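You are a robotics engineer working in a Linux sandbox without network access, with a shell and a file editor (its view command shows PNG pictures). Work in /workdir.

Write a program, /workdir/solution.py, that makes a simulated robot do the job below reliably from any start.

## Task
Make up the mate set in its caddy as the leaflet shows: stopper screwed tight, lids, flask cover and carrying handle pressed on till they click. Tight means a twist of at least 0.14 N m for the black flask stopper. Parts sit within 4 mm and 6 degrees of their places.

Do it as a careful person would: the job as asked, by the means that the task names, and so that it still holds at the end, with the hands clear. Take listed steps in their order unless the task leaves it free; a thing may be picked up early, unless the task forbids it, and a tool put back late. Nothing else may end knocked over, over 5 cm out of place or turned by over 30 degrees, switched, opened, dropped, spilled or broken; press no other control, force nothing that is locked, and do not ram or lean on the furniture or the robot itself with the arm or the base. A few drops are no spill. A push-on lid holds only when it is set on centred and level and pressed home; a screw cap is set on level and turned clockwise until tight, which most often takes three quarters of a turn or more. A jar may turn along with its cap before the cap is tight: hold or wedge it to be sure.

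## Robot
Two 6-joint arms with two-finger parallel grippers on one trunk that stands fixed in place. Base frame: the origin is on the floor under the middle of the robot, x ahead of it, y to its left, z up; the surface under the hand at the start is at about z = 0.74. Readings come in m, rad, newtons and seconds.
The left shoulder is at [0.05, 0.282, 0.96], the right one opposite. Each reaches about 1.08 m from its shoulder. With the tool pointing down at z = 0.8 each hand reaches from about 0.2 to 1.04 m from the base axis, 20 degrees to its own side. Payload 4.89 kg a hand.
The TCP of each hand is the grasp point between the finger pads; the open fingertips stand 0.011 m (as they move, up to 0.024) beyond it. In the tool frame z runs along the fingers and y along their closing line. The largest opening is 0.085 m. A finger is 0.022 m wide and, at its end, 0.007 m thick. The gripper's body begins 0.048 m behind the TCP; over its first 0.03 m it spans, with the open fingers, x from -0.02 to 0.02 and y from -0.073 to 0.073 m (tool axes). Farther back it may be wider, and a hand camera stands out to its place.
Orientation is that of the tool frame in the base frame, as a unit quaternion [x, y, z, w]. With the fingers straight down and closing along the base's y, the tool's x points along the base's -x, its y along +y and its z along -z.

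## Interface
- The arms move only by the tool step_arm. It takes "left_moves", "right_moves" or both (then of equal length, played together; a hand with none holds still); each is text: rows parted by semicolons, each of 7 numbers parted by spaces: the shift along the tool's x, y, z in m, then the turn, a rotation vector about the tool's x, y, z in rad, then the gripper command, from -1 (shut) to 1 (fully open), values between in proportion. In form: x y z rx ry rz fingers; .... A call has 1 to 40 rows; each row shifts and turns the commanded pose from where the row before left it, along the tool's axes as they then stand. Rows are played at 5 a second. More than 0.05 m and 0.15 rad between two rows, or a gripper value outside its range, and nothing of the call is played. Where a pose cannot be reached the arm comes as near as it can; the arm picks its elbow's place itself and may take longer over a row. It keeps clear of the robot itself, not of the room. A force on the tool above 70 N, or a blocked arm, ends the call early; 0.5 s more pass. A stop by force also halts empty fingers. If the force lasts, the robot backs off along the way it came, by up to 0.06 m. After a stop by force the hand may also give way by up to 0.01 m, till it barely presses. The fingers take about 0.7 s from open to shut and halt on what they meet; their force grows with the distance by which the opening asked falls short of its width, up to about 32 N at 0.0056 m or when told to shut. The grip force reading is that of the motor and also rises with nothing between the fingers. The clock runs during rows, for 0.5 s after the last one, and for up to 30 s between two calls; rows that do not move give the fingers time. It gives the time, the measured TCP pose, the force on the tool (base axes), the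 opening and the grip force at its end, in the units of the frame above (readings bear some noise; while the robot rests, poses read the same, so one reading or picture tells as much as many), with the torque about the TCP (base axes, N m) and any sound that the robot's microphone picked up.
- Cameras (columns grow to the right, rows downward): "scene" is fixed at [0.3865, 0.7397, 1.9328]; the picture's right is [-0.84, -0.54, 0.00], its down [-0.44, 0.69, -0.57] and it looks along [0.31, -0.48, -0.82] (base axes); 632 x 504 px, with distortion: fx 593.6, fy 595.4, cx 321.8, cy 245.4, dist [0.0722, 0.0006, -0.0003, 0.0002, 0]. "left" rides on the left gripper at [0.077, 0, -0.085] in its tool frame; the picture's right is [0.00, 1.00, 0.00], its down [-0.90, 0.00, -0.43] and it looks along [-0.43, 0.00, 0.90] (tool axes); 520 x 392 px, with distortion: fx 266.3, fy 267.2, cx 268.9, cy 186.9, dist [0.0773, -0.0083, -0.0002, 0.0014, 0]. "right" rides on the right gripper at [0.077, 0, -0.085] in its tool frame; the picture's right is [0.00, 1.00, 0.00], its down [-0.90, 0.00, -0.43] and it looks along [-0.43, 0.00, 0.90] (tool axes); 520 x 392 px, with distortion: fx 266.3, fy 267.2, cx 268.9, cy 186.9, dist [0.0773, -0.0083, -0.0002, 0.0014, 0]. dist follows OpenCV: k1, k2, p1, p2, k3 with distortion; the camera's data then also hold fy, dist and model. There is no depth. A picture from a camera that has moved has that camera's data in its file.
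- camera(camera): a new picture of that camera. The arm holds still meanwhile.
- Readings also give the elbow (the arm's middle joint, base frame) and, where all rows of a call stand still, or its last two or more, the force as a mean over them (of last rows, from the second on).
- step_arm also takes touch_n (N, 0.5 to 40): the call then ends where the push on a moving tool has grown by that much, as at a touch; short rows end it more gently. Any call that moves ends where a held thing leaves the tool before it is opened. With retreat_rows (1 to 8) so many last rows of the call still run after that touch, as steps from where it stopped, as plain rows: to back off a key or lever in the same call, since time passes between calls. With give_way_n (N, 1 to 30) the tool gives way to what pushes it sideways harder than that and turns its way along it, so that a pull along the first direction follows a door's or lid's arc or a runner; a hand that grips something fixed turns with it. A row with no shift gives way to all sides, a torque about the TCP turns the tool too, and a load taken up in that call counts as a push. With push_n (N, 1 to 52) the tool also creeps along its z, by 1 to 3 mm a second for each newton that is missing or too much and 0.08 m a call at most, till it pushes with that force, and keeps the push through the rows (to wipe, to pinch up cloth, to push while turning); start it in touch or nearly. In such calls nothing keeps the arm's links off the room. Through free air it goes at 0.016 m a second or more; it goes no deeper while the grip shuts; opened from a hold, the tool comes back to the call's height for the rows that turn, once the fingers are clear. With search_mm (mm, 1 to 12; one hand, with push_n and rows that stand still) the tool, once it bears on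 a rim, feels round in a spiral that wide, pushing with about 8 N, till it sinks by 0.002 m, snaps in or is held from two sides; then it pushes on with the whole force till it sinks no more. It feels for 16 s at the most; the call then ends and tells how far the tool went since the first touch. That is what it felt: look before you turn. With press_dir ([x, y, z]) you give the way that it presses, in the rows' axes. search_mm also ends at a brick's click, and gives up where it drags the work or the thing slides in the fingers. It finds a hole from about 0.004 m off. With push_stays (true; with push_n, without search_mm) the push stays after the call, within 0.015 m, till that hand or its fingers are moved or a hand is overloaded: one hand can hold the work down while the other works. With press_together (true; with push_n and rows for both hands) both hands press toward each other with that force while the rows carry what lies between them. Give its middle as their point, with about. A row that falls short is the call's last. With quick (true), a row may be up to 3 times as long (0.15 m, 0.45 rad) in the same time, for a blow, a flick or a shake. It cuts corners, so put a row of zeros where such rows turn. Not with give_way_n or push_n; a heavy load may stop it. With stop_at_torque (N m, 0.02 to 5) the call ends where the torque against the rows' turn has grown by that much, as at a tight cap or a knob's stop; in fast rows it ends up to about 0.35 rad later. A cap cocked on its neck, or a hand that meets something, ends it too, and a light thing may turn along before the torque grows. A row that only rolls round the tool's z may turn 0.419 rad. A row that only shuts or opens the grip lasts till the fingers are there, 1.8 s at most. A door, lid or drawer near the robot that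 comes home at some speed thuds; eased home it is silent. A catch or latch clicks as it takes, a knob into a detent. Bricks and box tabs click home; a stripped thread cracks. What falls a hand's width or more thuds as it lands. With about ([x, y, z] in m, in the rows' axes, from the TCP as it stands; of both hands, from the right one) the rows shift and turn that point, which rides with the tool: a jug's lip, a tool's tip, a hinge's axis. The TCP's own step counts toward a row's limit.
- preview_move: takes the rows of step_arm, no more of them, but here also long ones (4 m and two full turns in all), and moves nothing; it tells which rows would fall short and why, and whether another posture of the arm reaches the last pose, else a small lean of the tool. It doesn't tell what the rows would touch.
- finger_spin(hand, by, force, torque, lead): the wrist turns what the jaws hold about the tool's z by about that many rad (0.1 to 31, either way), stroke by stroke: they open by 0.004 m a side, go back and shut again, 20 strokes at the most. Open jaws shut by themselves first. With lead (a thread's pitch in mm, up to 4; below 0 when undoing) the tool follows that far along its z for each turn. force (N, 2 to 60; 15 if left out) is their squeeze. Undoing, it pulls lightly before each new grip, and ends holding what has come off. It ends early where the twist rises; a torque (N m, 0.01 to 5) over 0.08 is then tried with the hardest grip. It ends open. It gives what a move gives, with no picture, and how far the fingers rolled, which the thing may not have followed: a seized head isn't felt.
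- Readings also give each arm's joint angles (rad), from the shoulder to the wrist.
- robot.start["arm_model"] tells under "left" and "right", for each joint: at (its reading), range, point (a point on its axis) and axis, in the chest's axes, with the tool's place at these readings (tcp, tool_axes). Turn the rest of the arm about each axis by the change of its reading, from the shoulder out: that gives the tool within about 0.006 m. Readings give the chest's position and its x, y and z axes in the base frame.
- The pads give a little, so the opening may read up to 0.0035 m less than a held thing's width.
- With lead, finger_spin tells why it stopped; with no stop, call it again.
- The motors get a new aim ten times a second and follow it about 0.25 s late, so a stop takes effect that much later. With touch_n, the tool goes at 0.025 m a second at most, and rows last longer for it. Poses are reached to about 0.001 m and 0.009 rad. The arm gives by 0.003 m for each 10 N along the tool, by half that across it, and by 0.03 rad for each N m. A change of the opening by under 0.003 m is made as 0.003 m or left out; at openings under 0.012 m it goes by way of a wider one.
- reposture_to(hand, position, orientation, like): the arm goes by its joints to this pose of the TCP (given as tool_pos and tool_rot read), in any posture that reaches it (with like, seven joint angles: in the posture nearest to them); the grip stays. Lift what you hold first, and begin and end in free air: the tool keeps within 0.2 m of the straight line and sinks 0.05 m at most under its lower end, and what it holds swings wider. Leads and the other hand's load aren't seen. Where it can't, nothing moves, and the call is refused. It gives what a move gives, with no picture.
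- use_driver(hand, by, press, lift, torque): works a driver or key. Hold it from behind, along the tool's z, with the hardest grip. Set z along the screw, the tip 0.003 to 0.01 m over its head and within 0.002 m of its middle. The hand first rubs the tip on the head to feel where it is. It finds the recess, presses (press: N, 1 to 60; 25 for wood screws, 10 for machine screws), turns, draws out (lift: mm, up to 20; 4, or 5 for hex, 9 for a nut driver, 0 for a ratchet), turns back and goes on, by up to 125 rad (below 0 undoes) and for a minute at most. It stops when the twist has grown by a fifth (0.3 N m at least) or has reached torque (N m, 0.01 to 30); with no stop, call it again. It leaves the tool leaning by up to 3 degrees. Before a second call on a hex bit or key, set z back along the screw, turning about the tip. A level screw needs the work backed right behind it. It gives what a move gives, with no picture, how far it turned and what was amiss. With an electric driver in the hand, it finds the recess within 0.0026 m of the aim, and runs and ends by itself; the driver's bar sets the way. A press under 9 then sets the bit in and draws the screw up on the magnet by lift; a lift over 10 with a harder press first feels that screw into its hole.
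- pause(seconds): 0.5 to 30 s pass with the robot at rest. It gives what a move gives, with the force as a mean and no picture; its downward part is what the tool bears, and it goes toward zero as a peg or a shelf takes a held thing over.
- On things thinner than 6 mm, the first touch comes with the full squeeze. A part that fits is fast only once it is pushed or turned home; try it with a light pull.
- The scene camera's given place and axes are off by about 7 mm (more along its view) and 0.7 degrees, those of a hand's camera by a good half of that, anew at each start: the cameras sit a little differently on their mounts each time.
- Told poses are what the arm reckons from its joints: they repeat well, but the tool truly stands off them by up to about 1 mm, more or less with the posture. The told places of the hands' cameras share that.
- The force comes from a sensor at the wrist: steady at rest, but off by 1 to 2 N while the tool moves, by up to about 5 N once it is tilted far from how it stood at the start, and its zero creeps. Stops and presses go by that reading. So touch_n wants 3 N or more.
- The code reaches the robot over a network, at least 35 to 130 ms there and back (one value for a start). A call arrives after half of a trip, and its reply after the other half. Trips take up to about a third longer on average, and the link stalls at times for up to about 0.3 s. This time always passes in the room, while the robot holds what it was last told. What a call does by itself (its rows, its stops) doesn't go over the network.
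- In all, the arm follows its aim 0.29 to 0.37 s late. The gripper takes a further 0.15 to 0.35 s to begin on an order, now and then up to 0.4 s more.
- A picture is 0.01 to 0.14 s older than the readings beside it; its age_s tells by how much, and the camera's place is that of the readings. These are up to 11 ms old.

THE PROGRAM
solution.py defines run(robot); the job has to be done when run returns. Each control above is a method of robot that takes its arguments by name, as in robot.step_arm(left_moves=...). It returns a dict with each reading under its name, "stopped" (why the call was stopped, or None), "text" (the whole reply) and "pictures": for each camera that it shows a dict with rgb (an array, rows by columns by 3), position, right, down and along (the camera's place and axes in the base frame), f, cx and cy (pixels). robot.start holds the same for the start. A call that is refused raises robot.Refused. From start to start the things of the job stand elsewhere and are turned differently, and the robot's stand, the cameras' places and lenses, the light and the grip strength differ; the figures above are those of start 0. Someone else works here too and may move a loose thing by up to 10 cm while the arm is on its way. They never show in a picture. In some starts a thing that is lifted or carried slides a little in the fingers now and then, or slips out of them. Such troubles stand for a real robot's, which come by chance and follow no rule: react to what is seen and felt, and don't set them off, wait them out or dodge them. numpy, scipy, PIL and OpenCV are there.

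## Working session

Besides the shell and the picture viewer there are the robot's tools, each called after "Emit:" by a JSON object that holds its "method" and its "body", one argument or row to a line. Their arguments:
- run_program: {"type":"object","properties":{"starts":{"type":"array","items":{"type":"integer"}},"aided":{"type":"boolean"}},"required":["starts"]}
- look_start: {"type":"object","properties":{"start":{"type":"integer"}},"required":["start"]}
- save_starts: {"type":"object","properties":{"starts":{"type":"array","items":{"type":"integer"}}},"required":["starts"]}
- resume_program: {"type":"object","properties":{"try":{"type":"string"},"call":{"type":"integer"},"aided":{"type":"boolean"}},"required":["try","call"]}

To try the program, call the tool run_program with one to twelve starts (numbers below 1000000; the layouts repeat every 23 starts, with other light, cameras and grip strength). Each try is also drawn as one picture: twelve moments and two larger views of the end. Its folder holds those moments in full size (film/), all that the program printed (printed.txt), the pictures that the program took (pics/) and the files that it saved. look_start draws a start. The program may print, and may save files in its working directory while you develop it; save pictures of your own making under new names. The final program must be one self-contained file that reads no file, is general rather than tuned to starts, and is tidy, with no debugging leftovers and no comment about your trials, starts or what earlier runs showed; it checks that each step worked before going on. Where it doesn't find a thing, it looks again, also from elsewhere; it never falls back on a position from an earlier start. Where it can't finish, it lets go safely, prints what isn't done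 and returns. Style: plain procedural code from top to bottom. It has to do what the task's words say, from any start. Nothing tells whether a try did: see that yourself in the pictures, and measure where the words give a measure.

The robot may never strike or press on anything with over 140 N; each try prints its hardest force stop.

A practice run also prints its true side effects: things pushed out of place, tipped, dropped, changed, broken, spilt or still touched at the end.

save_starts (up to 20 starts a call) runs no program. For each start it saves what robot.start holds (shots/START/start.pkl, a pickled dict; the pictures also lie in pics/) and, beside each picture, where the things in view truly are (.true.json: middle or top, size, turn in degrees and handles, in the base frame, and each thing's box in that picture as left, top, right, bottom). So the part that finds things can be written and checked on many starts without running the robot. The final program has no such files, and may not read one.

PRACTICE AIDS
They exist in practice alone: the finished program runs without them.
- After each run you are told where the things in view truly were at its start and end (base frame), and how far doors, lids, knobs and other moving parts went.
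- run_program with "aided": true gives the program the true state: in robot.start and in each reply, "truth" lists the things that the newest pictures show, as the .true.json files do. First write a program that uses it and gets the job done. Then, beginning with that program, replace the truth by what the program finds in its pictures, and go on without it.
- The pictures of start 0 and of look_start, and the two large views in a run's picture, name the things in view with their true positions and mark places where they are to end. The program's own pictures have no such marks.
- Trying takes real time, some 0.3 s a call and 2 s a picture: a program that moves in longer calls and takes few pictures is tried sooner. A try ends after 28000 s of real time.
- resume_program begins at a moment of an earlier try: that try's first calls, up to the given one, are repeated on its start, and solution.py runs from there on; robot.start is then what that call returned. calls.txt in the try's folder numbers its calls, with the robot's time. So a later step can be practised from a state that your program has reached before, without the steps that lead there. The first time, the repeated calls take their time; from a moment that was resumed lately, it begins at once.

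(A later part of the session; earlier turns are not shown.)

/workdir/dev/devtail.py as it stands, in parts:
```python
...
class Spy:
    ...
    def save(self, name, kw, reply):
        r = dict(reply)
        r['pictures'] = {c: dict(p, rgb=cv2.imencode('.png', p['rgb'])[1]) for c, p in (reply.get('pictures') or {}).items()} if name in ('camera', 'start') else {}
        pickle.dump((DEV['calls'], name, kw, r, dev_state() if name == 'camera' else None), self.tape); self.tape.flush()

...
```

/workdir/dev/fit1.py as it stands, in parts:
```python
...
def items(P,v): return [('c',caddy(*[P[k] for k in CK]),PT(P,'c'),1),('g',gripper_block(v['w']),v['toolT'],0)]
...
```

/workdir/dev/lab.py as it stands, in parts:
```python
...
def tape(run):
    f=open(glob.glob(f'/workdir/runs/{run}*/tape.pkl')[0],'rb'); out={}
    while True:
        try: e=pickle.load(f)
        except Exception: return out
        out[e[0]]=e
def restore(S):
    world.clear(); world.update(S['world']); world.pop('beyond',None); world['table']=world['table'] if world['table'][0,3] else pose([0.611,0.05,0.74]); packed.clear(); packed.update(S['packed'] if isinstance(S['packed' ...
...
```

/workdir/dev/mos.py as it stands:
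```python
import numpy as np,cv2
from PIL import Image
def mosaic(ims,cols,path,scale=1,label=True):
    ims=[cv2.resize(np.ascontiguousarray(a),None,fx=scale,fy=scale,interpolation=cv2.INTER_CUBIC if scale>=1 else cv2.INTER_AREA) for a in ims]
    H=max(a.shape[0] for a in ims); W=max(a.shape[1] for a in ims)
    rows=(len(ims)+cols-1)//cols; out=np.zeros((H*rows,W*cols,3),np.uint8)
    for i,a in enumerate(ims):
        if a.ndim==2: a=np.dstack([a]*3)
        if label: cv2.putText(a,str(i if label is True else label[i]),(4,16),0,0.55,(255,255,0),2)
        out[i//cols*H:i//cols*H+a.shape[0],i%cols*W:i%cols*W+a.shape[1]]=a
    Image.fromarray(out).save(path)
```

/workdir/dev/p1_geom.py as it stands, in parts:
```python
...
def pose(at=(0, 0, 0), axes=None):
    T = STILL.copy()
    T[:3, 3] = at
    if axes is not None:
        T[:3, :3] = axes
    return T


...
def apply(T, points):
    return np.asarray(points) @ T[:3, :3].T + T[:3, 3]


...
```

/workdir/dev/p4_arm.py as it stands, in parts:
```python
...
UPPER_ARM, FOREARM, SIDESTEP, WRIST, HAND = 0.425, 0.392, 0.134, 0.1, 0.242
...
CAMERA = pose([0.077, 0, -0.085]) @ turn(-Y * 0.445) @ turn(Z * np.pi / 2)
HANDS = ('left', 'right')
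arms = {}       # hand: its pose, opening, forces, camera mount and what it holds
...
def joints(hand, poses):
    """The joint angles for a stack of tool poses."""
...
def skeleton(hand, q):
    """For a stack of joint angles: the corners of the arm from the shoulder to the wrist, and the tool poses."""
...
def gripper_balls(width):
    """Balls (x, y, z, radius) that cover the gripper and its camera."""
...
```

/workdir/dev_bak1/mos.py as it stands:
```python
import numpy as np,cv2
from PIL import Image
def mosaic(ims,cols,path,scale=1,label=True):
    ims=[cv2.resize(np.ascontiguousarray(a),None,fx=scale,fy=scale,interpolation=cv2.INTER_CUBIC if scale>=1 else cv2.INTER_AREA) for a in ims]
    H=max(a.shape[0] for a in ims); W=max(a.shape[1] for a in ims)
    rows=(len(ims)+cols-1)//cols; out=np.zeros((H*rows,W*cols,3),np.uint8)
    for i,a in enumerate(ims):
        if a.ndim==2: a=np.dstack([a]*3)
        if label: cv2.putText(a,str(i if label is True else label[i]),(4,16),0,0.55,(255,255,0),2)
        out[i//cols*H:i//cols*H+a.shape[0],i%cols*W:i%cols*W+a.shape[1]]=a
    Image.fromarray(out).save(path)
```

```bash
cd /workdir/dev; cat p6_find.py; cat ctx.sh
```

```text
# ---------------------------------------------------------------- finding things

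def skin_marks(view, m, T, things):
    """The visible skin points of a model in the room, their colours, and how squarely the camera sees them."""
    points = apply(T, m['skin'])
    rays = camera_of(view)[:3, 3] - points
    square = dot(m['normals'] @ T[:3, :3].T, rays) / np.linalg.norm(rays, axis=1) - 0.15
    front = np.flatnonzero(square > 0)
    front = front[in_sight(view, points[front], things)]
    return points[front], m['colours'][front], square[front]


def suits(view, points, colours):
    chart, spots = shades(view), np.rint(pixels(view, apply(inverse(camera_of(view)), points))).astype(int)
    match = chart[np.clip(spots[..., 1], 0, chart.shape[0] - 1), np.clip(spots[..., 0], 0, chart.shape[1] - 1), colours] / 255
    return np.where(colours == COLOURS.index('steel'), 0.45 + 0.4 * match, match)


def judge(views, name, T):
    """How well the pictures bear out a thing at that pose.

    Gives the number of its edge points in sight, the share of them that lie on an edge, the share of its skin that
    has the right colour, and the evidence of both together.
    """
    m, edges, matches, weights, ways = MODELS[name], [[]], [[]], [[]], [np.zeros((0, 2))]
    for view in views:
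        things = {**world, **view['loads'], name: T}
        _, spots, normals = edge_marks(view, m, T, things)
        apart = np.unique(spots // 3 @ [1, 1000], return_index=True)[1]
        camera, spots, normals = camera_of(view), spots[apart], normals[apart]
        blur = np.clip(0.25 / np.linalg.norm(apply(T, m['centre']) - camera[:3, 3]), 0.9, 1.6) + 0.5 * (m['kind'] == 'board')
        offsets, clear = nearest_edges(view, spots, normals, 2 if blur < 1.2 else 3)
        edges.append(clear * np.exp(-0.5 * (offsets / blur) ** 2))
        ways.append(normals @ camera[:2, :2].T)
        points, colours, square = skin_marks(view, m, T, things)
        matches.append(suits(view, points, colours))
        weights.append(square)
    edges, matches, weights, ways = map(np.concatenate, (edges, matches, weights, ways))
    facing_each = (ways @ np.array([compass(a)[:2] for a in circle(12) / 2]).T) ** 4
    return dict(count=len(edges), edges=edges.sum() / (len(edges) + 1), colour=(matches @ weights + 1) / (weights.sum() + 2),
                weakest=((edges @ facing_each + 0.5) / (facing_each.sum(0) + 1)).min(),
                evidence=(edges - 0.35).sum() + 1.5 * (matches - 0.5) @ weights)


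def table_edge():
    return world['table'][0, 3]


def ground(points):
    """The height of the table or of the board on it under each point."""
    heights = np.full(points.shape[:-1], world['table'][2, 3])
    for name in ('left board', 'right board'):
        if name in world:
            local = apply(inverse(world[name]), points)
            heights[(np.abs(local[..., :2]) < MODELS[name]['halves'][0, :2]).all(-1)] = world[name][2, 3]
    return heights


def skyline(things):
    """A function like ground, for which the tops of the things (name: pose) count as ground too."""
    step, corner = 0.003, np.array([0.5, -0.8])
    chart = np.zeros((300, 600))
    for name, T in things.items():
        hull = apply(T, MODELS[name]['hull'])
        points = np.stack(np.meshgrid(*map(np.arange, hull.min(0), hull.max(0) + step, [step] * 3)), -1).reshape(-1, 3)
        points = points[distance(MODELS[name], apply(inverse(T), points)) < 0.001]
        np.maximum.at(chart, tuple(np.clip(np.rint((points[:, :2] - corner) / step), 0, [299, 599]).astype(int).T), points[:, 2])
    return lambda points: np.maximum(ground(points), value_at(chart.T, (points[..., :2] - corner) / step))


def settle(m, R, point, places, floor=ground):
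    """Poses of a model, turned by R, that rest on the floor with that point of the model over each of the places."""
    hull = (m['hull'] - point) @ R[:3, :3].T
    feet = hull[hull[:, 2] < hull[:, 2].min() + (0.012 if floor is ground else 0.1)]
    feet = np.vstack([feet[::len(feet) // (40 if floor is ground else 120) + 1], feet[feet[:, 2].argmin()]])
    poses = np.tile(R, (len(places), 1, 1))
    poses[:, :3, 3] = places - R[:3, :3] @ point
    poses[:, 2, 3] += (floor(places[:, None] + feet) - places[:, None, 2] - feet[:, 2]).max(1)
    return poses


def around(count, tilt, span=2 * np.pi):
    return [turn(Z * (a - np.pi) * span / 2 / np.pi) @ turn(tilt) for a in circle(count)]


def attitudes(m):
    """The ways in which a thing of this kind may stand or lie."""
    if m['kind'] == 'board':
        return around(18, Z * 0, np.pi / 2)
    if m['kind'] == 'leaflet':
        return around(12, Y * 0.52, np.pi / 3)
    if m['kind'] == 'caddy':
        return around(48, Z * 0)
    if m['kind'] == 'plate':
        return around(14, Y * np.pi / 2, np.pi) + around(12, Z * 0, np.pi)
    if m['kind'] == 'arch':
        return around(60, X * np.pi / 2)
    lying = around(int(np.clip(m['reach'] / 0.0025, 12, 36)), Y * np.pi / 2)
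    if m['size'] < 0.01:
        return lying
    return [np.eye(4), turn(X * np.pi)] + around(5, Y * 0.33) + (around(8, Y * 1.05) if m['reach'] < 0.04 else []) + lying


def likely_places(name, views, count):
    """Places on the table at which several views show a patch of the thing's colour."""
    m, places = MODELS[name], table_grid(0.006)
    if m['kind'] == 'leaflet':
        return [np.array([1.16, y, ground(places[:1])[0] + 0.1]) for y in np.arange(-0.3, 0.45, 0.1)]
    places[:, 2] = ground(places) + min(m['size'], 0.025)
    votes, voters = np.zeros((2, len(places)))
    for view in views:
        camera = camera_of(view)
        size = m['size'] * view['focus'][0] / (camera[2, 3] - world['table'][2, 3])
        chart = shades(view)[..., COLOURS.index(m['colour'])] / 255
        inner, outer = (cv2.blur(chart, (int(size * k) | 1,) * 2) for k in (1.4, 4))
        backdrop = cv2.blur(shades(view)[..., :2].sum(2) / 255, (int(size * 4) | 1,) * 2)
        spots = pixels(view, apply(inverse(camera), places))
        seen = in_frame(view, spots) & (value_at(shades(view)[..., 0], spots) > 0)
        votes += seen * value_at((inner - 0.8 * outer) * (0.25 + backdrop), spots)
        voters += seen
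    votes /= voters + 1
    for known, T in world.items():
        if known not in (name, 'table') and MODELS[known].get('kind') != 'board':
            which = np.flatnonzero(votes > 0.02)
            votes[which[distance(MODELS[known], apply(inverse(T), places[which])) < 0.01]] = 0
    found = []
    while len(found) < count and votes.max() > 0.02:
        peak = place = places[votes.argmax()]
        for _ in range(4):
            weights = (np.linalg.norm(places - place, axis=1) < 0.8 * min(m['reach'], 0.15)) * (votes > 0.4 * votes.max())
            place = weights @ places / weights.sum()
        found.append(place)
        for spent in (peak, place):
            votes[np.linalg.norm(places - spent, axis=1) < max(0.04, 0.7 * m['reach'])] = 0
    return found


def best_views(views, point, count):
    """The views that show that point, the nearest first."""
    showing = [view for view in views if in_sight(view, point[None] + Z * 0.02, {})[0]]
    return sorted(showing, key=lambda view: np.linalg.norm(camera_of(view)[:3, 3] - point))[:count]


def patch_of(m):
    """The skin points that have a model's main colour."""
    return m['skin'][m['colours'] == COLOURS.index(m['colour'])]


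def rough_trials(name, views, place, turns, floor=ground):
    """Tries the thing in each of the attitudes round a place; gives the best score for each, with its pose."""
    m = MODELS[name]
    patch = patch_of(m)
    anchor = patch.mean(0)
    span = np.clip(0.5 * np.linalg.norm(patch - anchor, axis=1).max(), 0.02 if floor is ground else 0.03, 0.06)
    ticks = np.linspace(-span, span, 2 * int(np.clip(span / 0.0039, 4, 9)) + 1)
    places = place + np.stack(np.meshgrid(ticks, ticks, 0), -1).reshape(-1, 3)
    trials = []
    for R in turns:
        poses = settle(m, R, anchor, places, floor)
        if m['kind'] == 'board':
            poses[:, 2, 3] = world['table'][2, 3] + 0.011
        T, scores = poses[len(poses) // 2], np.zeros(len(poses))
        shifts = poses[:, None, :3, 3] - T[:3, 3]
        for view in views:
            points, _, normals = edge_marks(view, m, T, {name: T})
            skip = len(points) // 50 + 1
            spots = pixels(view, apply(inverse(camera_of(view)), points[::skip] + shifts))
            blur = 2 + (span > 0.05) + 2 * (np.linalg.norm(camera_of(view)[:3, 3] - place) < 0.3)
            scores += (ridge_support(view, spots, normals[::skip], int(blur)) - 0.25).sum(1) * skip
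            points, colours, square = skin_marks(view, m, T, {name: T})
            skip = len(points) // 40 + 1
            scores += (suits(view, points[::skip] + shifts, colours[::skip]) - 0.5) @ square[::skip] * skip
        trials.append((scores.max(), poses[scores.argmax()]))
    return trials


def best_first(trials):
    return [T for _, T in sorted(trials, key=lambda trial: -trial[0])]


def rough_poses(name, views, place):
    """Poses in which the thing may stand or lie on the ground at a place, the likeliest first."""
    return best_first(rough_trials(name, views, place, attitudes(MODELS[name])))


def odd_poses(name, views, place):
    """Poses in which the thing may lean or stand on others in the neighbourhood of a place, the likeliest first."""
    m = MODELS[name]
    floor = skyline({known: world[known] for known in LOOSE + FIXTURES[:2] if known in world and known not in (name, 'handle')})
    count, axis = int(np.clip(m['reach'] / 0.0025, 12, 48)), X if m['kind'] == 'arch' else Y
    turns = attitudes(m) + [R for tilt in (0.4, 0.8, 1.2, 1.95, 2.35, 2.75) for R in around(count, axis * tilt)]
    places = [place + [x, y, 0] for x in (-0.06, 0, 0.06) for y in (-0.06, 0, 0.06)]
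    return best_first([trial for near in places for trial in sorted(rough_trials(name, views, near, turns, floor), key=lambda t: -t[0])[:8]])


def headroom(name, T):
    """How far each point of a thing stands over the ground."""
    points = apply(T, MODELS[name]['hull'])
    return points[:, 2] - ground(points)


def refine(name, views, T, spans):
    """The pose near T that suits the views best without sinking into the ground."""
    if MODELS[name]['kind'] in ('board', 'caddy', 'leaflet'):
        return fit(views, {name: (T, FLAT)}, spans)[name]
    T = fit(views, {name: (T, FREE)}, spans)[name]
    for _ in range(2):
        depth = world['table'][2, 3] - apply(T, MODELS[name]['hull'])[:, 2].min()
        depth = max(depth, -np.percentile(headroom(name, T), 3))
        if depth > 0.001:
            T = fit(views, {name: (pose(Z * depth) @ T, FREE * [1, 1, 0.001, 1, 1, 1])}, (3, 2))[name]
    return T


def convincing(verdict):
    return verdict['count'] > 12 and verdict['edges'] > 0.4 and verdict['weakest'] > 0.23 and verdict['colour'] > 0.45


def plausible(name, T):
    """Whether a thing could rest there: on something, and not deep in anything."""
    m = MODELS[name]
    if m['kind'] == 'board':
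        return True
    points, lowest = apply(T, m['hull']), np.percentile(headroom(name, T), 1)
    gaps = {known: distance(MODELS[known], apply(inverse(U), points)) for known, U in world.items()
            if known != name and 'kind' in MODELS[known]}
    touches = min([lowest] + [gap.min() for gap in gaps.values()]) < 0.006
    if name in ('stopper', *POURERS):
        gaps.pop(STEPS[name][0], None)
    return lowest > -0.006 and touches and not any(
        (gap < -0.002).mean() > 0.4 or (m['size'] > 0.01 and np.median(gap) < 0.001) for gap in gaps.values())


def findings(name, views, poses, spans):
    """Those of the poses that hold up when they are refined, each with its evidence and the verdict on it."""
    found = []
    for T in poses:
        T = refine(name, views, T, spans)
        verdict = judge(views, name, T)
        if convincing(verdict) and plausible(name, T):
            found.append(dict(verdict, evidence=verdict['evidence'] / len(views), pose=T))
    return found


def adopt_best(name, found):
    if found:
        world[name] = max(found, key=lambda finding: finding['evidence'])['pose']
    return bool(found)


def search(name, views, guesses=()):
    """Looks for a thing in the views, first at the guesses and then everywhere. Notes its pose if it is found."""
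    m, found = MODELS[name], []
    for guess in guesses:
        near = best_views(views, apply(guess, m['centre']), 4)
        found += findings(name, near, [guess], (5, 3, 2, 2)) if near else []
    for place in [] if found else likely_places(name, views, 5):
        near, spans = best_views(views, place, 4), (9, 6, 3, 2) if m['reach'] > 0.1 else (5, 3, 2, 2)
        found += findings(name, near, rough_poses(name, near, place)[:4], spans) if near else []
        if any(finding['weakest'] > 0.6 for finding in found):
            break
    return adopt_best(name, found)
# ctx.sh run pattern lines_before [name]: condensed context before each match
grep -vE "^mount|^  packed|^#[0-9]+ pic|^     held|^grip off" /workdir/runs/$1/log.txt | awk -v nm="$4" '/^  (near|far) /{if(index($0,nm)==0) next} /^  [a-z 0-9]+ \[.*y-?[0-9]+ T/{if(index($0,nm)==0) next} {print}' | grep -m ${M:-2} -B$3 -E "$2" | cut -c1-${W:-150}
```

```bash
cd /workdir; for d in runs/026_start71 runs/026_start49 runs/026_start80; do sh dev/ctx.sh $d "did not arrive" 7 x 2>&1 | cut -c1-220 | head -14; done
```

```text
grep: /workdir/runs/runs/026_start71/log.txt: No such file or directory
grep: /workdir/runs/runs/026_start49/log.txt: No such file or directory
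grep: /workdir/runs/runs/026_start80/log.txt: No such file or directory
```

```bash
cd /workdir; for d in 026_start71 026_start49 026_start80; do echo "== $d"; M=1 W=330 sh dev/ctx.sh $d "did not arrive" 7 xx 2>&1; done; grep -h -B1 "did not arrive" runs/026_start71/log.txt | cut -c1-400
```

```text
== 026_start71
TROUBLE the divider 1 slipped out of the fingers
==== divider 1 call 146 t 418
plan divider 1 left pitch 0 lean 0/0 roll -4/-78 open 85/85 room 8.2/5.2 to [710.6 137.3 747.9]
#152 t447 step l {'touch_n': 6} F [ 0.4 -0.6  0.5] M [12.  7.  1.] w85.3 
width 68.7 68.6
  load0 divider 1 [-0.4 -0.   0.1] [-0.  -0.2  0. ] n77 e69 w59 c91
#163 t479 step r {} F [-3.2 -0.6 -1.3] M [ -4. -40.  21.] w85.3 right hand out of reach, approached as far as the arm can: row 14 (row 14: the arm would meet the robot's body; short by 0.009 m and 0.052 rad)
TROUBLE the right hand did not arrive: None
== 026_start49
#438 t1074 step l {} F [ 0.9 -0.4  0.2] M [ 7. 13.  0.] w52.0 heard: thud
TROUBLE the stopper slipped out of the fingers
==== stopper call 466 t 1146
  inspect stopper [0. 0. 0.] [0. 0. 0.] n207 e65 w63 c93
     rest stopper [795.3 209.6 764.4] est-true [-0.7 -0.4 -0.6] T180/180
plan stopper right pitch 115 lean 65/29 roll -134/167 open 64/64 room 3.7/3.3 to [ 804.5 -335.   770.1]
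#478 t1199 step r {} F [ 1.5 -1.2  0.5] M [14. 18.  4.] w64.0 right hand out of reach, approached as far as the arm can: row 29 (row 29: the arm would meet the robot's body; short by 0.011 m and 0.017 rad)
TROUBLE the right hand did not arrive: None
== 026_start80
  inspect flask [0. 0. 0.] [0. 0. 0.] n408 e64 w49 c95
     rest flask [708.8 577.5 767.6] est-true [-1.2  0.5 -0.4] T90/90
plan flask left pitch 0 lean 90/0 roll -0/5 open 79/79 room 6.9/12.1 to [727.1 149.8 747.6]
#591 t1538 step l {'touch_n': 6} F [-1.2 -3.8 -0.2] M [-14.   7.  10.] w79.1 
width 54.8 55.2
  load0 flask [-0.1 -0.   0.2] [ 0.  -0.3  0. ] n144 e78 w65 c78
#602 t1564 step r {} F [ 0.  -0.2  0.3] M [-1.  0.  2.] w84.8 right hand out of reach, approached as far as the arm can: row 8 (row 8: the arm would meet the robot's body; short by 0.012 m and 0.07 rad)
TROUBLE the right hand did not arrive: None
#163 t479 step r {} F [-3.2 -0.6 -1.3] M [ -4. -40.  21.] w85.3 right hand out of reach, approached as far as the arm can: row 14 (row 14: the arm would meet the robot's body; short by 0.009 m and 0.052 rad)
TROUBLE the right hand did not arrive: None
--
#187 t549 step r {} F [-2.8 -1.  -0.9] M [  1. -31.  22.] w85.3 right hand out of reach, approached as far as the arm can: row 14 (row 14: the arm would meet the robot's body; short by 0.009 m and 0.052 rad)
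TROUBLE the right hand did not arrive: None
--
#211 t619 step r {} F [-2.8 -1.3 -0.2] M [  6. -26.  26.] w85.3 right hand out of reach, approached as far as the arm can: row 14 (row 14: the arm would meet the robot's body; short by 0.009 m and 0.052 rad)
TROUBLE the right hand did not arrive: None
GIVEUP divider 1 the right hand did not arrive: None
```

```bash
cd /workdir/dev; cat lab.py; grep -l "robot's body" ../runs/*/log.txt; grep -h "robot's body\|other arm" ../runs/02[2-6]*/log.txt | cut -c1-300
```

```text
# dev helpers: load the sources and saved surveys
import pickle,sys,time,glob,json
sys.path.insert(0,'/workdir/dev'); sys.path.insert(0,'/workdir')
for f in sorted(glob.glob('/workdir/dev/p[0-9]_*.py')): exec(compile(open(f).read(),f,'exec'))
exec(open('/workdir/dev/devtail.py').read())
from mos import mosaic
import os
def truth(i):
    d={}
    for c in ['scene','left','right']:
        for t in json.load(open(f'/workdir/shots/{i%23}/pics/000_{c}.true.json'))['things']: d[(t['name'],tuple(t['centre']))]=t
    return list(d.values())
SHORT={'mate caddy':'caddy','caddy divider':'divider','slim blue flask':'flask','small wooden mate':'mate','steel mate straw':'straw','straw brush':'brush','green yerba tin':'green tin','red sugar tin':'red tin','white pourer':'pourer','black flask stopper':'stopper','steel flask cover':'cover','green tin lid':'green lid','red tin lid':'red lid'}
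SURV=[23,24,25,27,29,30,33,34,35,43,44,45]
def load(n):
    D=pickle.load(open(f'/workdir/runs/008_start{n}/views.pkl','rb')); world.clear()
    for hand,side in zip(HANDS,(1,-1)):
        arms[hand]=dict(side=side,base=np.array([0.06,0.42*side,0.96]),grip=1.0,offset=np.zeros(3),held=None,hold=None,clicked=False,camera=CAMERA,width=0.085,at=facing([0.5,0.5*side,1.1],0),white=np.full(3,160.),told=np.eye(4))
    world['table']=pose([0,0,0.74]); V=[]
    for p in D['views'][1:]:
        arms[p['hand']]['width']=p['w']; V.append(make_view(p['hand'],p))
    return V
def overlay(v,things=None,scale=2,crop=None,pads=True):
    im=cv2.resize(np.clip(v['image'],0,255).astype(np.uint8),None,fx=scale,fy=scale,interpolation=cv2.INTER_CUBIC)
    al={**world,**v['loads'],**(things or {})}; S=[]
    for name,T in (things or al).items():
        if 'kind' in MODELS[name]: S.append(edge_marks(v,MODELS[name],T,al)[1])
    if pads: S.append(edge_marks(v,pads_model(v['width']),v['tool'],None)[1])
    S=np.vstack(S)
    for u in S: cv2.circle(im,tuple(np.round(((u+0.5)*scale-0.5)*16).astype(int)),11,(0,255,255),-1,cv2.LINE_AA,4)
    if crop=='auto' and len(S):
        a=np.maximum(S.min(0)-12,0)*scale; b=(S.max(0)+12)*scale; im=im[int(a[1]):int(b[1]),int(a[0]):int(b[0])]
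    elif crop and crop!='auto': im=im[int(crop[1]*scale):int(crop[3]*scale),int(crop[0]*scale):int(crop[2]*scale)]
    return im
def show(ims,cols=2,path='a',label=True): mosaic(ims,cols,f'/workdir/v/{path}.png',label=label)
np.set_printoptions(precision=1,suppress=True,linewidth=170)

def dec(p): return dict(p,rgb=cv2.imdecode(p['rgb'],1))
def tape(run):
    f=open(glob.glob(f'/workdir/runs/{run}*/tape.pkl')[0],'rb'); out={}
    while True:
        try: e=pickle.load(f)
        except Exception: return out
        out[e[0]]=e
def restore(S):
    world.clear(); world.update(S['world']); world.pop('beyond',None); world['table']=world['table'] if world['table'][0,3] else pose([0.611,0.05,0.74]); packed.clear(); packed.update(S['packed'] if isinstance(S['packed'],dict) else {}); arms.clear(); arms.update(copy.deepcopy(S['arms']))
def view_at(tp,k,after=False):
    """the view of call k, with the state just before it (or that at the next picture)"""
    _,_,kw,r,S=tp[k]; restore(S); h=kw['camera']; v=make_view(h,dec(r['pictures'][h])); arms[h]['view']=v; arms[h]['at']=v['tool']
    return v
../runs/024_start60/log.txt
../runs/026_start49/log.txt
../runs/026_start71/log.txt
../runs/026_start80/log.txt
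#221 t492 step l {} F [-1.9  0.1  2.6] M [18. 18.  3.] w64.1 left hand out of reach, approached as far as the arm can: row 25 (row 25: the arm would meet the robot's body; short by 0.016 m and 0.0 rad)
#259 t600 step l {} F [-1.8  0.6  2.7] M [16. 16. -3.] w64.1 left hand out of reach, approached as far as the arm can: row 25 (row 25: the arm would meet the robot's body; short by 0.015 m and 0.0 rad)
#300 t702 step l {} F [-1.6  0.9  2.9] M [14. 20. -5.] w64.4 left hand out of reach, approached as far as the arm can: row 5 (row 5: the arm would meet the robot's body; short by 0.018 m and 0.0 rad)
#341 t806 step l {} F [-2.1  0.2  3. ] M [16. 19.  2.] w64.1 left hand out of reach, approached as far as the arm can: row 5 (row 5: the arm would meet the robot's body; short by 0.016 m and 0.0 rad)
#379 t916 step l {} F [-2.1  0.1  3.4] M [18. 22.  4.] w64.1 left hand out of reach, approached as far as the arm can: row 25 (row 25: the arm would meet the robot's body; short by 0.016 m and 0.0 rad)
#418 t1028 step l {} F [-1.8  0.   3.4] M [17. 25.  6.] w64.1 left hand out of reach, approached as far as the arm can: row 5 (row 5: the arm would meet the robot's body; short by 0.016 m and 0.0 rad)
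#458 t1128 step l {} F [-2.1 -0.1  3.4] M [17. 23.  7.] w64.4 left hand out of reach, approached as far as the arm can: row 24 (row 24: the arm would meet the robot's body; short by 0.013 m and 0.0 rad)
#678 t1690 step l {} F [-0.5 -0.2 -0.1] M [-16.  -1.   2.] w85.2 left hand out of reach, approached as far as the arm can: row 3 (row 3: the arm would meet the other arm; short by 0.017 m and 0.0 rad)
#792 t1959 step l {} F [-0.2 -0.1 -0.2] M [-17.   1.   2.] w85.2 left hand out of reach, approached as far as the arm can: row 30 (row 30: the arm would meet the other arm; short by 0.02 m and 0.0 rad)
#638 t1646 step l {} F [-1.2 -3.  -2.3] M [ 22. -32.  37.] w85.2 left hand out of reach, approached as far as the arm can: row 22 (row 22: the arm would meet the other arm; short by 0.011 m and 0.0 rad)
#478 t1199 step r {} F [ 1.5 -1.2  0.5] M [14. 18.  4.] w64.0 right hand out of reach, approached as far as the arm can: row 29 (row 29: the arm would meet the robot's body; short by 0.011 m and 0.017 rad)
#163 t479 step r {} F [-3.2 -0.6 -1.3] M [ -4. -40.  21.] w85.3 right hand out of reach, approached as far as the arm can: row 14 (row 14: the arm would meet the robot's body; short by 0.009 m and 0.052 rad)
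#187 t549 step r {} F [-2.8 -1.  -0.9] M [  1. -31.  22.] w85.3 right hand out of reach, approached as far as the arm can: row 14 (row 14: the arm would meet the robot's body; short by 0.009 m and 0.052 rad)
#211 t619 step r {} F [-2.8 -1.3 -0.2] M [  6. -26.  26.] w85.3 right hand out of reach, approached as far as the arm can: row 14 (row 14: the arm would meet the robot's body; short by 0.009 m and 0.052 rad)
#602 t1564 step r {} F [ 0.  -0.2  0.3] M [-1.  0.  2.] w84.8 right hand out of reach, approached as far as the arm can: row 8 (row 8: the arm would meet the robot's body; short by 0.012 m and 0.07 rad)
```

```bash
cd /workdir/dev; cat > x63.py <<'E'
exec(open('lab.py').read())
np.set_printoptions(precision=2,suppress=True,linewidth=170)
for run,k,h in (('026_start71',163,'right'),('026_start49',478,'right'),('026_start80',602,'right'),('024_start60',221,'left')):
    tp=tape(run); r=tp[k][3]
    j=max(i for i in tp if i<k and tp[i][4]); restore(tp[j][4])
    T=pose(r[h+'_tool_pos'],Rotation.from_quat(r[h+'_tool_rot']).as_matrix())
    q=joints(h,T[None]); c=skeleton(h,q)[0][0]
    print(run,h,np.array(r[h+'_joint angles']),q[0],'tcp',T[:3,3],'z',T[:3,2],'x',T[:3,0]); print((c*1000).round().astype(int).tolist())
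    cam=(T@CAMERA)[:3,3]; print('cam',cam, 'out',UPPER_ARM*np.sin(q[0,1])+FOREARM*np.sin(q[0,1]+q[0,2]))
E
python x63.py
```

```text
026_start71 right [0.96 0.92 0.   1.09 2.15 2.57 1.38] [0.96 0.92 1.09 2.15 2.58 1.38] tcp [0.58 0.2  0.94] z [ 0.73 -0.42 -0.53] x [-0.47  0.24 -0.85]
[[-50, -343, 960], [143, -66, 1218], [253, -143, 1218], [456, 149, 1051], [451, 153, 1051], [332, 205, 1048], [403, 307, 1065], [385, 317, 1078], [469, 269, 1017]]
cam [0.48 0.26 0.92] out 0.6931217797065423
026_start49 right [ 0.85  1.23  0.    0.62  2.43  2.6  -2.2 ] [ 0.85  1.23  0.62  2.43  2.6  -2.2 ] tcp [0.73 0.23 0.94] z [ 0.83 -0.35 -0.43] x [ 0.39 -0.18  0.9 ]
[[-41, -332, 960], [223, -30, 1101], [324, -118, 1101], [572, 166, 992], [567, 170, 992], [457, 238, 978], [526, 317, 1046], [505, 326, 1057], [601, 285, 1007]]
cam [0.69 0.25 1.05] out 0.7774359980292898
026_start80 right [0.98 0.91 0.   1.03 2.15 2.57 1.32] [0.98 0.91 1.03 2.14 2.57 1.33] tcp [0.58 0.23 0.97] z [ 0.76 -0.37 -0.53] x [-0.48  0.23 -0.85]
[[-52, -346, 960], [135, -66, 1220], [246, -141, 1220], [449, 164, 1080], [443, 168, 1080], [324, 218, 1075], [392, 320, 1100], [373, 329, 1113], [460, 286, 1052]]
cam [0.47 0.28 0.95] out 0.7017692766808943
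024_start60 left [-0.65  1.01  0.    2.56  4.61  0.99 -0.31] [-0.65  1.01  2.56  4.62  0.98 -0.31] tcp [0.56 0.46 0.81] z [ 0.91 -0.01 -0.42] x [-0.42  0.   -0.91]
[[141, 313, 960], [428, 531, 1186], [347, 638, 1186], [217, 539, 829], [221, 534, 829], [288, 425, 807], [338, 463, 916], [316, 463, 926], [420, 462, 878]]
cam [0.45 0.46 0.78] out 0.19740957174717325
```

```bash
cd /workdir/dev; cat > x64.py <<'E'
exec(open('lab.py').read())
np.set_printoptions(precision=2,suppress=True,linewidth=170)
Q=[]
for d in sorted(glob.glob('/workdir/runs/02[2-6]_*')):
    tp=tape(os.path.basename(d))
    for k,e in tp.items():
        r=e[3]
        for h in HANDS:
            if h+'_joint angles' in r: Q.append(list(np.delete(r[h+'_joint angles'],2))+[("robot's body" in r.get('text','')) and (h+' hand out') in r['text']])
Q=np.unique(np.round(np.array(Q,float),2),axis=0); np.save('/tmp/Q.npy',Q)
print(len(Q)); 
A=Q[Q[:,0]>0.78]; print(A[np.argsort(-A[:,0])][:25])
A=Q[Q[:,4]>2.45]; print(A[np.argsort(-A[:,4])][:25])
E
python x64.py
```

```text
14233
[[ 1.04  1.46  0.94  3.65  2.54  0.26  0.  ]
 [ 1.03  1.38  1.03  3.53  2.51 -2.77  0.  ]
 [ 1.03  1.47  0.9   3.63  2.54  0.26  0.  ]
 [ 1.02  1.39  1.01  3.54  2.49 -2.8   0.  ]
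 [ 0.98  0.91  1.03  2.15  2.57  1.32  1.  ]
 [ 0.98  0.87  0.98  2.05  2.57  1.32  0.  ]
 [ 0.98  0.91  1.03  2.15  2.57  1.32  0.  ]
 [ 0.97  0.7   1.59  3.08  2.37  0.62  0.  ]
 [ 0.97  1.56  0.71  3.56  2.48  0.23  0.  ]
 [ 0.96  0.92  1.09  2.15  2.57  1.38  0.  ]
 [ 0.96  0.91  1.11  2.16  2.58  1.38  0.  ]
 [ 0.96  0.91  1.1   2.16  2.58  1.39  1.  ]
 [ 0.96  1.08  1.03  3.28  2.43 -2.84  0.  ]
 [ 0.96  0.92  1.09  2.15  2.57  1.38  1.  ]
 [ 0.96  0.86  1.07  2.07  2.58  1.38  0.  ]
 [ 0.96  0.91  1.11  2.16  2.58  1.38  1.  ]
 [ 0.96  1.48  0.83  3.49  2.43 -2.84  0.  ]
 [ 0.96  1.15  1.02  3.34  2.43 -2.84  0.  ]
 [ 0.96  1.43  0.83  3.54  2.48  0.23  0.  ]
 [ 0.96  1.36  0.93  3.46  2.43 -2.84  0.  ]
 [ 0.96  1.56  0.71  3.56  2.48  0.23  0.  ]
 [ 0.96  1.48  0.83  3.48  2.44 -2.84  0.  ]
 [ 0.96  0.87  1.05  2.06  2.57  1.38  0.  ]
 [ 0.95  0.5   1.96  3.25  2.36  0.61  0.  ]
 [ 0.9   0.67  1.64  3.13  2.31  0.56  0.  ]]
[[ 0.19  1.02  0.58  0.96  2.67 -2.48  0.  ]
 [ 0.19  1.04  0.69  1.1   2.67 -2.48  0.  ]
 [ 0.32  1.23  0.72  1.58  2.67 -1.16  0.  ]
 [ 0.31  1.24  0.73  1.59  2.67 -1.16  0.  ]
 [ 0.32  1.27  0.72  1.62  2.67 -1.16  0.  ]
 [ 0.28  1.24  0.69  1.18  2.66 -0.76  0.  ]
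 [ 0.26  0.96  0.7   0.97  2.66  0.72  0.  ]
 [ 0.27  0.98  0.8   1.1   2.66  0.72  0.  ]
 [ 0.26  0.98  0.8   1.1   2.66  0.71  0.  ]
 [ 0.28  1.28  0.67  1.2   2.65 -0.77  0.  ]
 [ 0.28  1.25  0.68  1.18  2.65 -0.76  0.  ]
 [ 0.39  1.33  0.5   1.33  2.64 -1.02  0.  ]
 [ 0.27  1.23  0.23  0.72  2.63 -2.36  0.  ]
 [ 0.26  1.19  0.33  0.79  2.63 -2.38  0.  ]
 [ 0.33  1.11  0.49  0.82  2.62  0.82  0.  ]
 [ 0.33  1.19  0.32  0.7   2.6   0.84  0.  ]
 [ 0.35  1.45  0.23  0.85  2.6  -0.66  0.  ]
 [ 0.35  1.45  0.24  0.85  2.6  -0.67  0.  ]
 [ 0.85  1.23  0.62  2.43  2.6  -2.21  0.  ]
 [ 0.85  1.18  0.59  2.35  2.6  -2.2   0.  ]
 [ 0.85  1.23  0.62  2.43  2.6  -2.2   1.  ]
 [ 0.96  0.91  1.1   2.16  2.58  1.39  1.  ]
 [ 0.96  0.91  1.11  2.16  2.58  1.38  0.  ]
 [ 0.96  0.86  1.07  2.07  2.58  1.38  0.  ]
 [ 0.96  0.91  1.11  2.16  2.58  1.38  1.  ]]
```

```bash
cd /workdir/dev; cat > x64.py <<'E'
exec(open('lab.py').read())
np.set_printoptions(precision=2,suppress=True,linewidth=170)
Q=[]
for h,s in zip(HANDS,(1,-1)): arms[h]=dict(side=s,base=np.array([0.06,0.42*s,0.96]))
for d in sorted(glob.glob('/workdir/runs/02[2-6]_*')):
    tp=tape(os.path.basename(d))
    for k,e in tp.items():
        r=e[3]
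        for h in HANDS:
            if h+'_joint angles' in r and r[h+'_joint angles'][5]>2.35:
                q=np.delete(r[h+'_joint angles'],2); w=min(r[h+'_gripper_width'],.085)
                c,P=skeleton(h,q[None]); B=gripper_balls(w); m=apply(P[0],B[:,:3])
                F=c[0,2]+(c[0,3]-c[0,2])*np.linspace(0,1,40)[:,None]
                g=(np.linalg.norm(m[:,None]-F,axis=2).min(1)-B[:,3]-0.066)
                Q.append(list(q)+[w*1000,g.min()*1000,*(B[g.argmin(),:3]*1000),("robot's body" in r.get('text','')) and (h+' hand out') in r['text']])
Q=np.unique(np.round(np.array(Q,float),2),axis=0)
print(Q[np.argsort(Q[:,7])][:30]); print(Q[Q[:,-1]>0])
E
python x64.py
```

```text
[[  0.28   1.24   0.69   1.18   2.66  -0.76  18.1  -44.1   83.     0.   -97.     0.  ]
 [  0.28   1.25   0.68   1.18   2.65  -0.76  18.1  -43.55  83.     0.   -97.     0.  ]
 [  0.28   1.28   0.67   1.2    2.65  -0.77  18.1  -43.47  83.     0.   -97.     0.  ]
 [  0.28   1.28   0.67   1.2    2.65  -0.77  41.6  -43.47  83.     0.   -97.     0.  ]
 [  0.35   1.45   0.23   0.85   2.6   -0.66  41.6  -42.84  83.     0.   -97.     0.  ]
 [  0.35   1.45   0.24   0.85   2.6   -0.67  41.6  -42.8   83.     0.   -97.     0.  ]
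 [  0.39   1.33   0.5    1.33   2.64  -1.02  41.6  -28.89  83.     0.   -97.     0.  ]
 [  0.2    1.09   0.86   1.11   2.46  -0.61  58.1  -28.59  83.     0.   -97.     0.  ]
 [  0.21   1.17   0.86   1.19   2.46  -0.61  80.7  -28.58  83.     0.   -97.     0.  ]
 [  0.21   1.17   0.86   1.19   2.46  -0.61  58.1  -28.58  83.     0.   -97.     0.  ]
 [  0.33   1.43   0.2    0.72   2.37  -0.5   41.5  -23.87  83.     0.   -97.     0.  ]
 [  0.26   1.26   0.58   0.96   2.42  -0.55  80.7  -23.38  83.     0.   -97.     0.  ]
 [  0.27   1.29   0.52   0.92   2.41  -0.55  80.7  -22.97  83.     0.   -97.     0.  ]
 [  0.27   1.19   0.73   1.04   2.42  -0.55  18.7  -22.69  83.     0.   -97.     0.  ]
 [  0.27   1.22   0.73   1.07   2.42  -0.55  18.7  -22.44  83.     0.   -97.     0.  ]
 [  0.27   1.22   0.73   1.07   2.42  -0.55  41.5  -22.44  83.     0.   -97.     0.  ]
 [  0.27   1.18   0.73   1.04   2.42  -0.56  18.7  -22.32  83.     0.   -97.     0.  ]
 [  0.32   1.27   0.72   1.62   2.67  -1.16  41.6  -19.18  83.     0.   -97.     0.  ]
 [  0.32   1.23   0.72   1.58   2.67  -1.16  17.5  -19.18  83.     0.   -97.     0.  ]
 [  0.32   1.27   0.72   1.62   2.67  -1.16  17.5  -19.18  83.     0.   -97.     0.  ]
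 [  0.31   1.24   0.73   1.59   2.67  -1.16  17.5  -18.88  83.     0.   -97.     0.  ]
 [  0.27   0.98   0.8    1.1    2.66   0.72  44.   -13.03   9.   -62.   -88.     0.  ]
 [  0.26   0.96   0.7    0.97   2.66   0.72  19.6  -13.01   9.   -62.   -88.     0.  ]
 [  0.19   1.04   0.69   1.1    2.67  -2.48  44.   -13.    -9.    62.   -88.     0.  ]
 [  0.19   1.04   0.69   1.1    2.67  -2.48  19.6  -12.98  -9.    62.   -88.     0.  ]
 [  0.26   0.98   0.8    1.1    2.66   0.71  19.6  -12.98   9.   -62.   -88.     0.  ]
 [  0.19   1.02   0.58   0.96   2.67  -2.48  19.6  -12.86  -9.    62.   -88.     0.  ]
 [  0.26   1.19   0.33   0.79   2.63  -2.38  44.   -11.95  -9.    62.   -88.     0.  ]
 [  0.61   1.05   0.81   1.5    2.39  -1.11  68.8  -11.64  83.     0.   -97.     0.  ]
 [  0.27   1.23   0.23   0.72   2.63  -2.36  44.   -11.5   -9.    62.   -88.     0.  ]]
[[  0.85   1.23   0.62   2.43   2.6   -2.2   64.    -8.46  -9.    62.   -88.     1.  ]
 [  0.96   0.91   1.1    2.16   2.58   1.39  85.    -2.85  -9.   -62.   -88.     1.  ]
 [  0.96   0.91   1.11   2.16   2.58   1.38  85.    -3.13  -9.   -62.   -88.     1.  ]
 [  0.96   0.92   1.09   2.15   2.57   1.38  85.    -2.51  -9.   -62.   -88.     1.  ]
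 [  0.98   0.91   1.03   2.15   2.57   1.32  84.8   -3.67  -9.   -62.   -88.     1.  ]]
```

```bash
cd /workdir/dev; sed -i 's/np.linspace(0,1,40)/np.linspace(1,1,1)/' x64.py; python x64.py | head -24
```

```text
[[  0.28   1.24   0.69   1.18   2.66  -0.76  18.1  -44.1   83.     0.   -97.     0.  ]
 [  0.28   1.25   0.68   1.18   2.65  -0.76  18.1  -43.55  83.     0.   -97.     0.  ]
 [  0.28   1.28   0.67   1.2    2.65  -0.77  18.1  -43.47  83.     0.   -97.     0.  ]
 [  0.28   1.28   0.67   1.2    2.65  -0.77  41.6  -43.47  83.     0.   -97.     0.  ]
 [  0.35   1.45   0.23   0.85   2.6   -0.66  41.6  -42.84  83.     0.   -97.     0.  ]
 [  0.35   1.45   0.24   0.85   2.6   -0.67  41.6  -42.8   83.     0.   -97.     0.  ]
 [  0.39   1.33   0.5    1.33   2.64  -1.02  41.6  -28.89  83.     0.   -97.     0.  ]
 [  0.2    1.09   0.86   1.11   2.46  -0.61  58.1  -28.59  83.     0.   -97.     0.  ]
 [  0.21   1.17   0.86   1.19   2.46  -0.61  80.7  -28.58  83.     0.   -97.     0.  ]
 [  0.21   1.17   0.86   1.19   2.46  -0.61  58.1  -28.58  83.     0.   -97.     0.  ]
 [  0.27   1.22   0.73   1.07   2.42  -0.55  18.7  -22.44  83.     0.   -97.     0.  ]
 [  0.27   1.19   0.73   1.04   2.42  -0.55  18.7  -22.44  83.     0.   -97.     0.  ]
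 [  0.27   1.22   0.73   1.07   2.42  -0.55  41.5  -22.44  83.     0.   -97.     0.  ]
 [  0.26   1.26   0.58   0.96   2.42  -0.55  80.7  -22.38  83.     0.   -97.     0.  ]
 [  0.27   1.18   0.73   1.04   2.42  -0.56  18.7  -22.14  83.     0.   -97.     0.  ]
 [  0.27   1.29   0.52   0.92   2.41  -0.55  80.7  -21.18  83.     0.   -97.     0.  ]
 [  0.32   1.27   0.72   1.62   2.67  -1.16  41.6  -19.18  83.     0.   -97.     0.  ]
 [  0.32   1.27   0.72   1.62   2.67  -1.16  17.5  -19.18  83.     0.   -97.     0.  ]
 [  0.32   1.23   0.72   1.58   2.67  -1.16  17.5  -19.18  83.     0.   -97.     0.  ]
 [  0.31   1.24   0.73   1.59   2.67  -1.16  17.5  -18.88  83.     0.   -97.     0.  ]
 [  0.33   1.43   0.2    0.72   2.37  -0.5   41.5  -14.68  83.     0.   -97.     0.  ]
 [  0.27   0.98   0.8    1.1    2.66   0.72  44.   -13.03   9.   -62.   -88.     0.  ]
 [  0.26   0.96   0.7    0.97   2.66   0.72  19.6  -13.01   9.   -62.   -88.     0.  ]
 [  0.19   1.04   0.69   1.1    2.67  -2.48  44.   -13.    -9.    62.   -88.     0.  ]
```

```bash
cd /workdir/dev; cat x62.py; cat pic.py; M=1 W=200 sh ctx.sh 026_start49 "handle is not to be seen" 9 handle; M=1 W=200 sh ctx.sh 026_start80 "handle is not to be seen" 9 handle; python x62.py "026_start49:handle is not to be seen:1,2" "026_start80:handle is not to be seen:1,2"
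```

```text
# x62.py run:pattern:back ... : the picture taken 'back' pictures before the first log line matching pattern, with overlay of the state
exec(open('/workdir/dev/lab.py').read())
import re
ims=[];labs=[]
for a in sys.argv[1:]:
    run,pat,back=a.split(':')[:3]; L=open(glob.glob(f'/workdir/runs/{run}*/log.txt')[0]).read()
    nth=int(a.split(':')[3]) if a.count(':')>2 else 0
    i=[m.start() for m in re.finditer(pat,L)][nth]; ks=[int(k) for k in re.findall(r'#(\d+) pic',L[:i])]; tp=tape(run)
    for b in back.split(','):
        v=view_at(tp,ks[-int(b)]); ims.append(overlay(v,scale=float(os.environ.get('S',1.25)))); labs.append(ks[-int(b)])
show(ims,int(os.environ.get('C',3)),label=labs)
# pic.py run call[:x0,y0,x1,y1][r] ... : overlay with the state at the NEXT picture (i.e. after fits); 'r' = raw
exec(open('/workdir/dev/lab.py').read())
tp=tape(sys.argv[1]); ims=[]; labs=[]; sc=float(os.environ.get('S',1.5))
for a in sys.argv[2:]:
    raw=a.endswith('r'); a=a.rstrip('r'); k,*c=a.split(':'); k=int(k); c=[int(x) for x in c[0].split(',')] if c else None
    v=view_at(tp,k); h=v['hand']
    if not raw:
        if arms[h]['held']: confirm_load(h,[v])
        if 'caddy' in world and in_sight(v,apply(world['caddy'],MODELS['caddy']['edges'][:,:3]),{}).sum()>50: confirm('caddy',[v])
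    if raw:
        im=cv2.resize(np.clip(v['image']*float(os.environ.get('G',1)),0,255).astype(np.uint8),None,fx=sc,fy=sc,interpolation=cv2.INTER_CUBIC)
        if c: im=im[int(c[1]*sc):int(c[3]*sc),int(c[0]*sc):int(c[2]*sc)]
    else: im=overlay(v,scale=sc,crop=c)
    ims.append(im); labs.append(k)
show(ims,int(os.environ.get('C',2)),label=labs)
  near handle [ 0.1 -0.1  0.1] [-0. -0. -0.] n222 e78 w63 c78
width 19.6 19.8
  load1 handle [ 0.1  0.1 -1. ] [-0.   0.   0.1] n63 e74 w74 c73
DROP handle row 8
#1099 t2707 step r {} F [ 0.8  0.6 -1. ] M [-9. 12. -2.] w32.4 heard: thud
TROUBLE the handle slipped out of the fingers
handle MISSING []
==== handle call 1128 t 2783
hunt []
TROUBLE the handle is not to be seen
  near handle [-0.1  0.   0.2] [-0. -0. -0.] n210 e75 w57 c77
width 19.7 19.8
  load0 handle [ 0.1 -0.1 -0. ] [ 0.  -0.  -0.1] n63 e67 w61 c72
DROP handle row 4
#1552 t3970 step r {} F [-0.4 -0.4 -0.2] M [ 7. -7. -3.] w31.6 heard: thud
TROUBLE the handle slipped out of the fingers
handle MISSING []
==== handle call 1581 t 4046
hunt []
TROUBLE the handle is not to be seen
```

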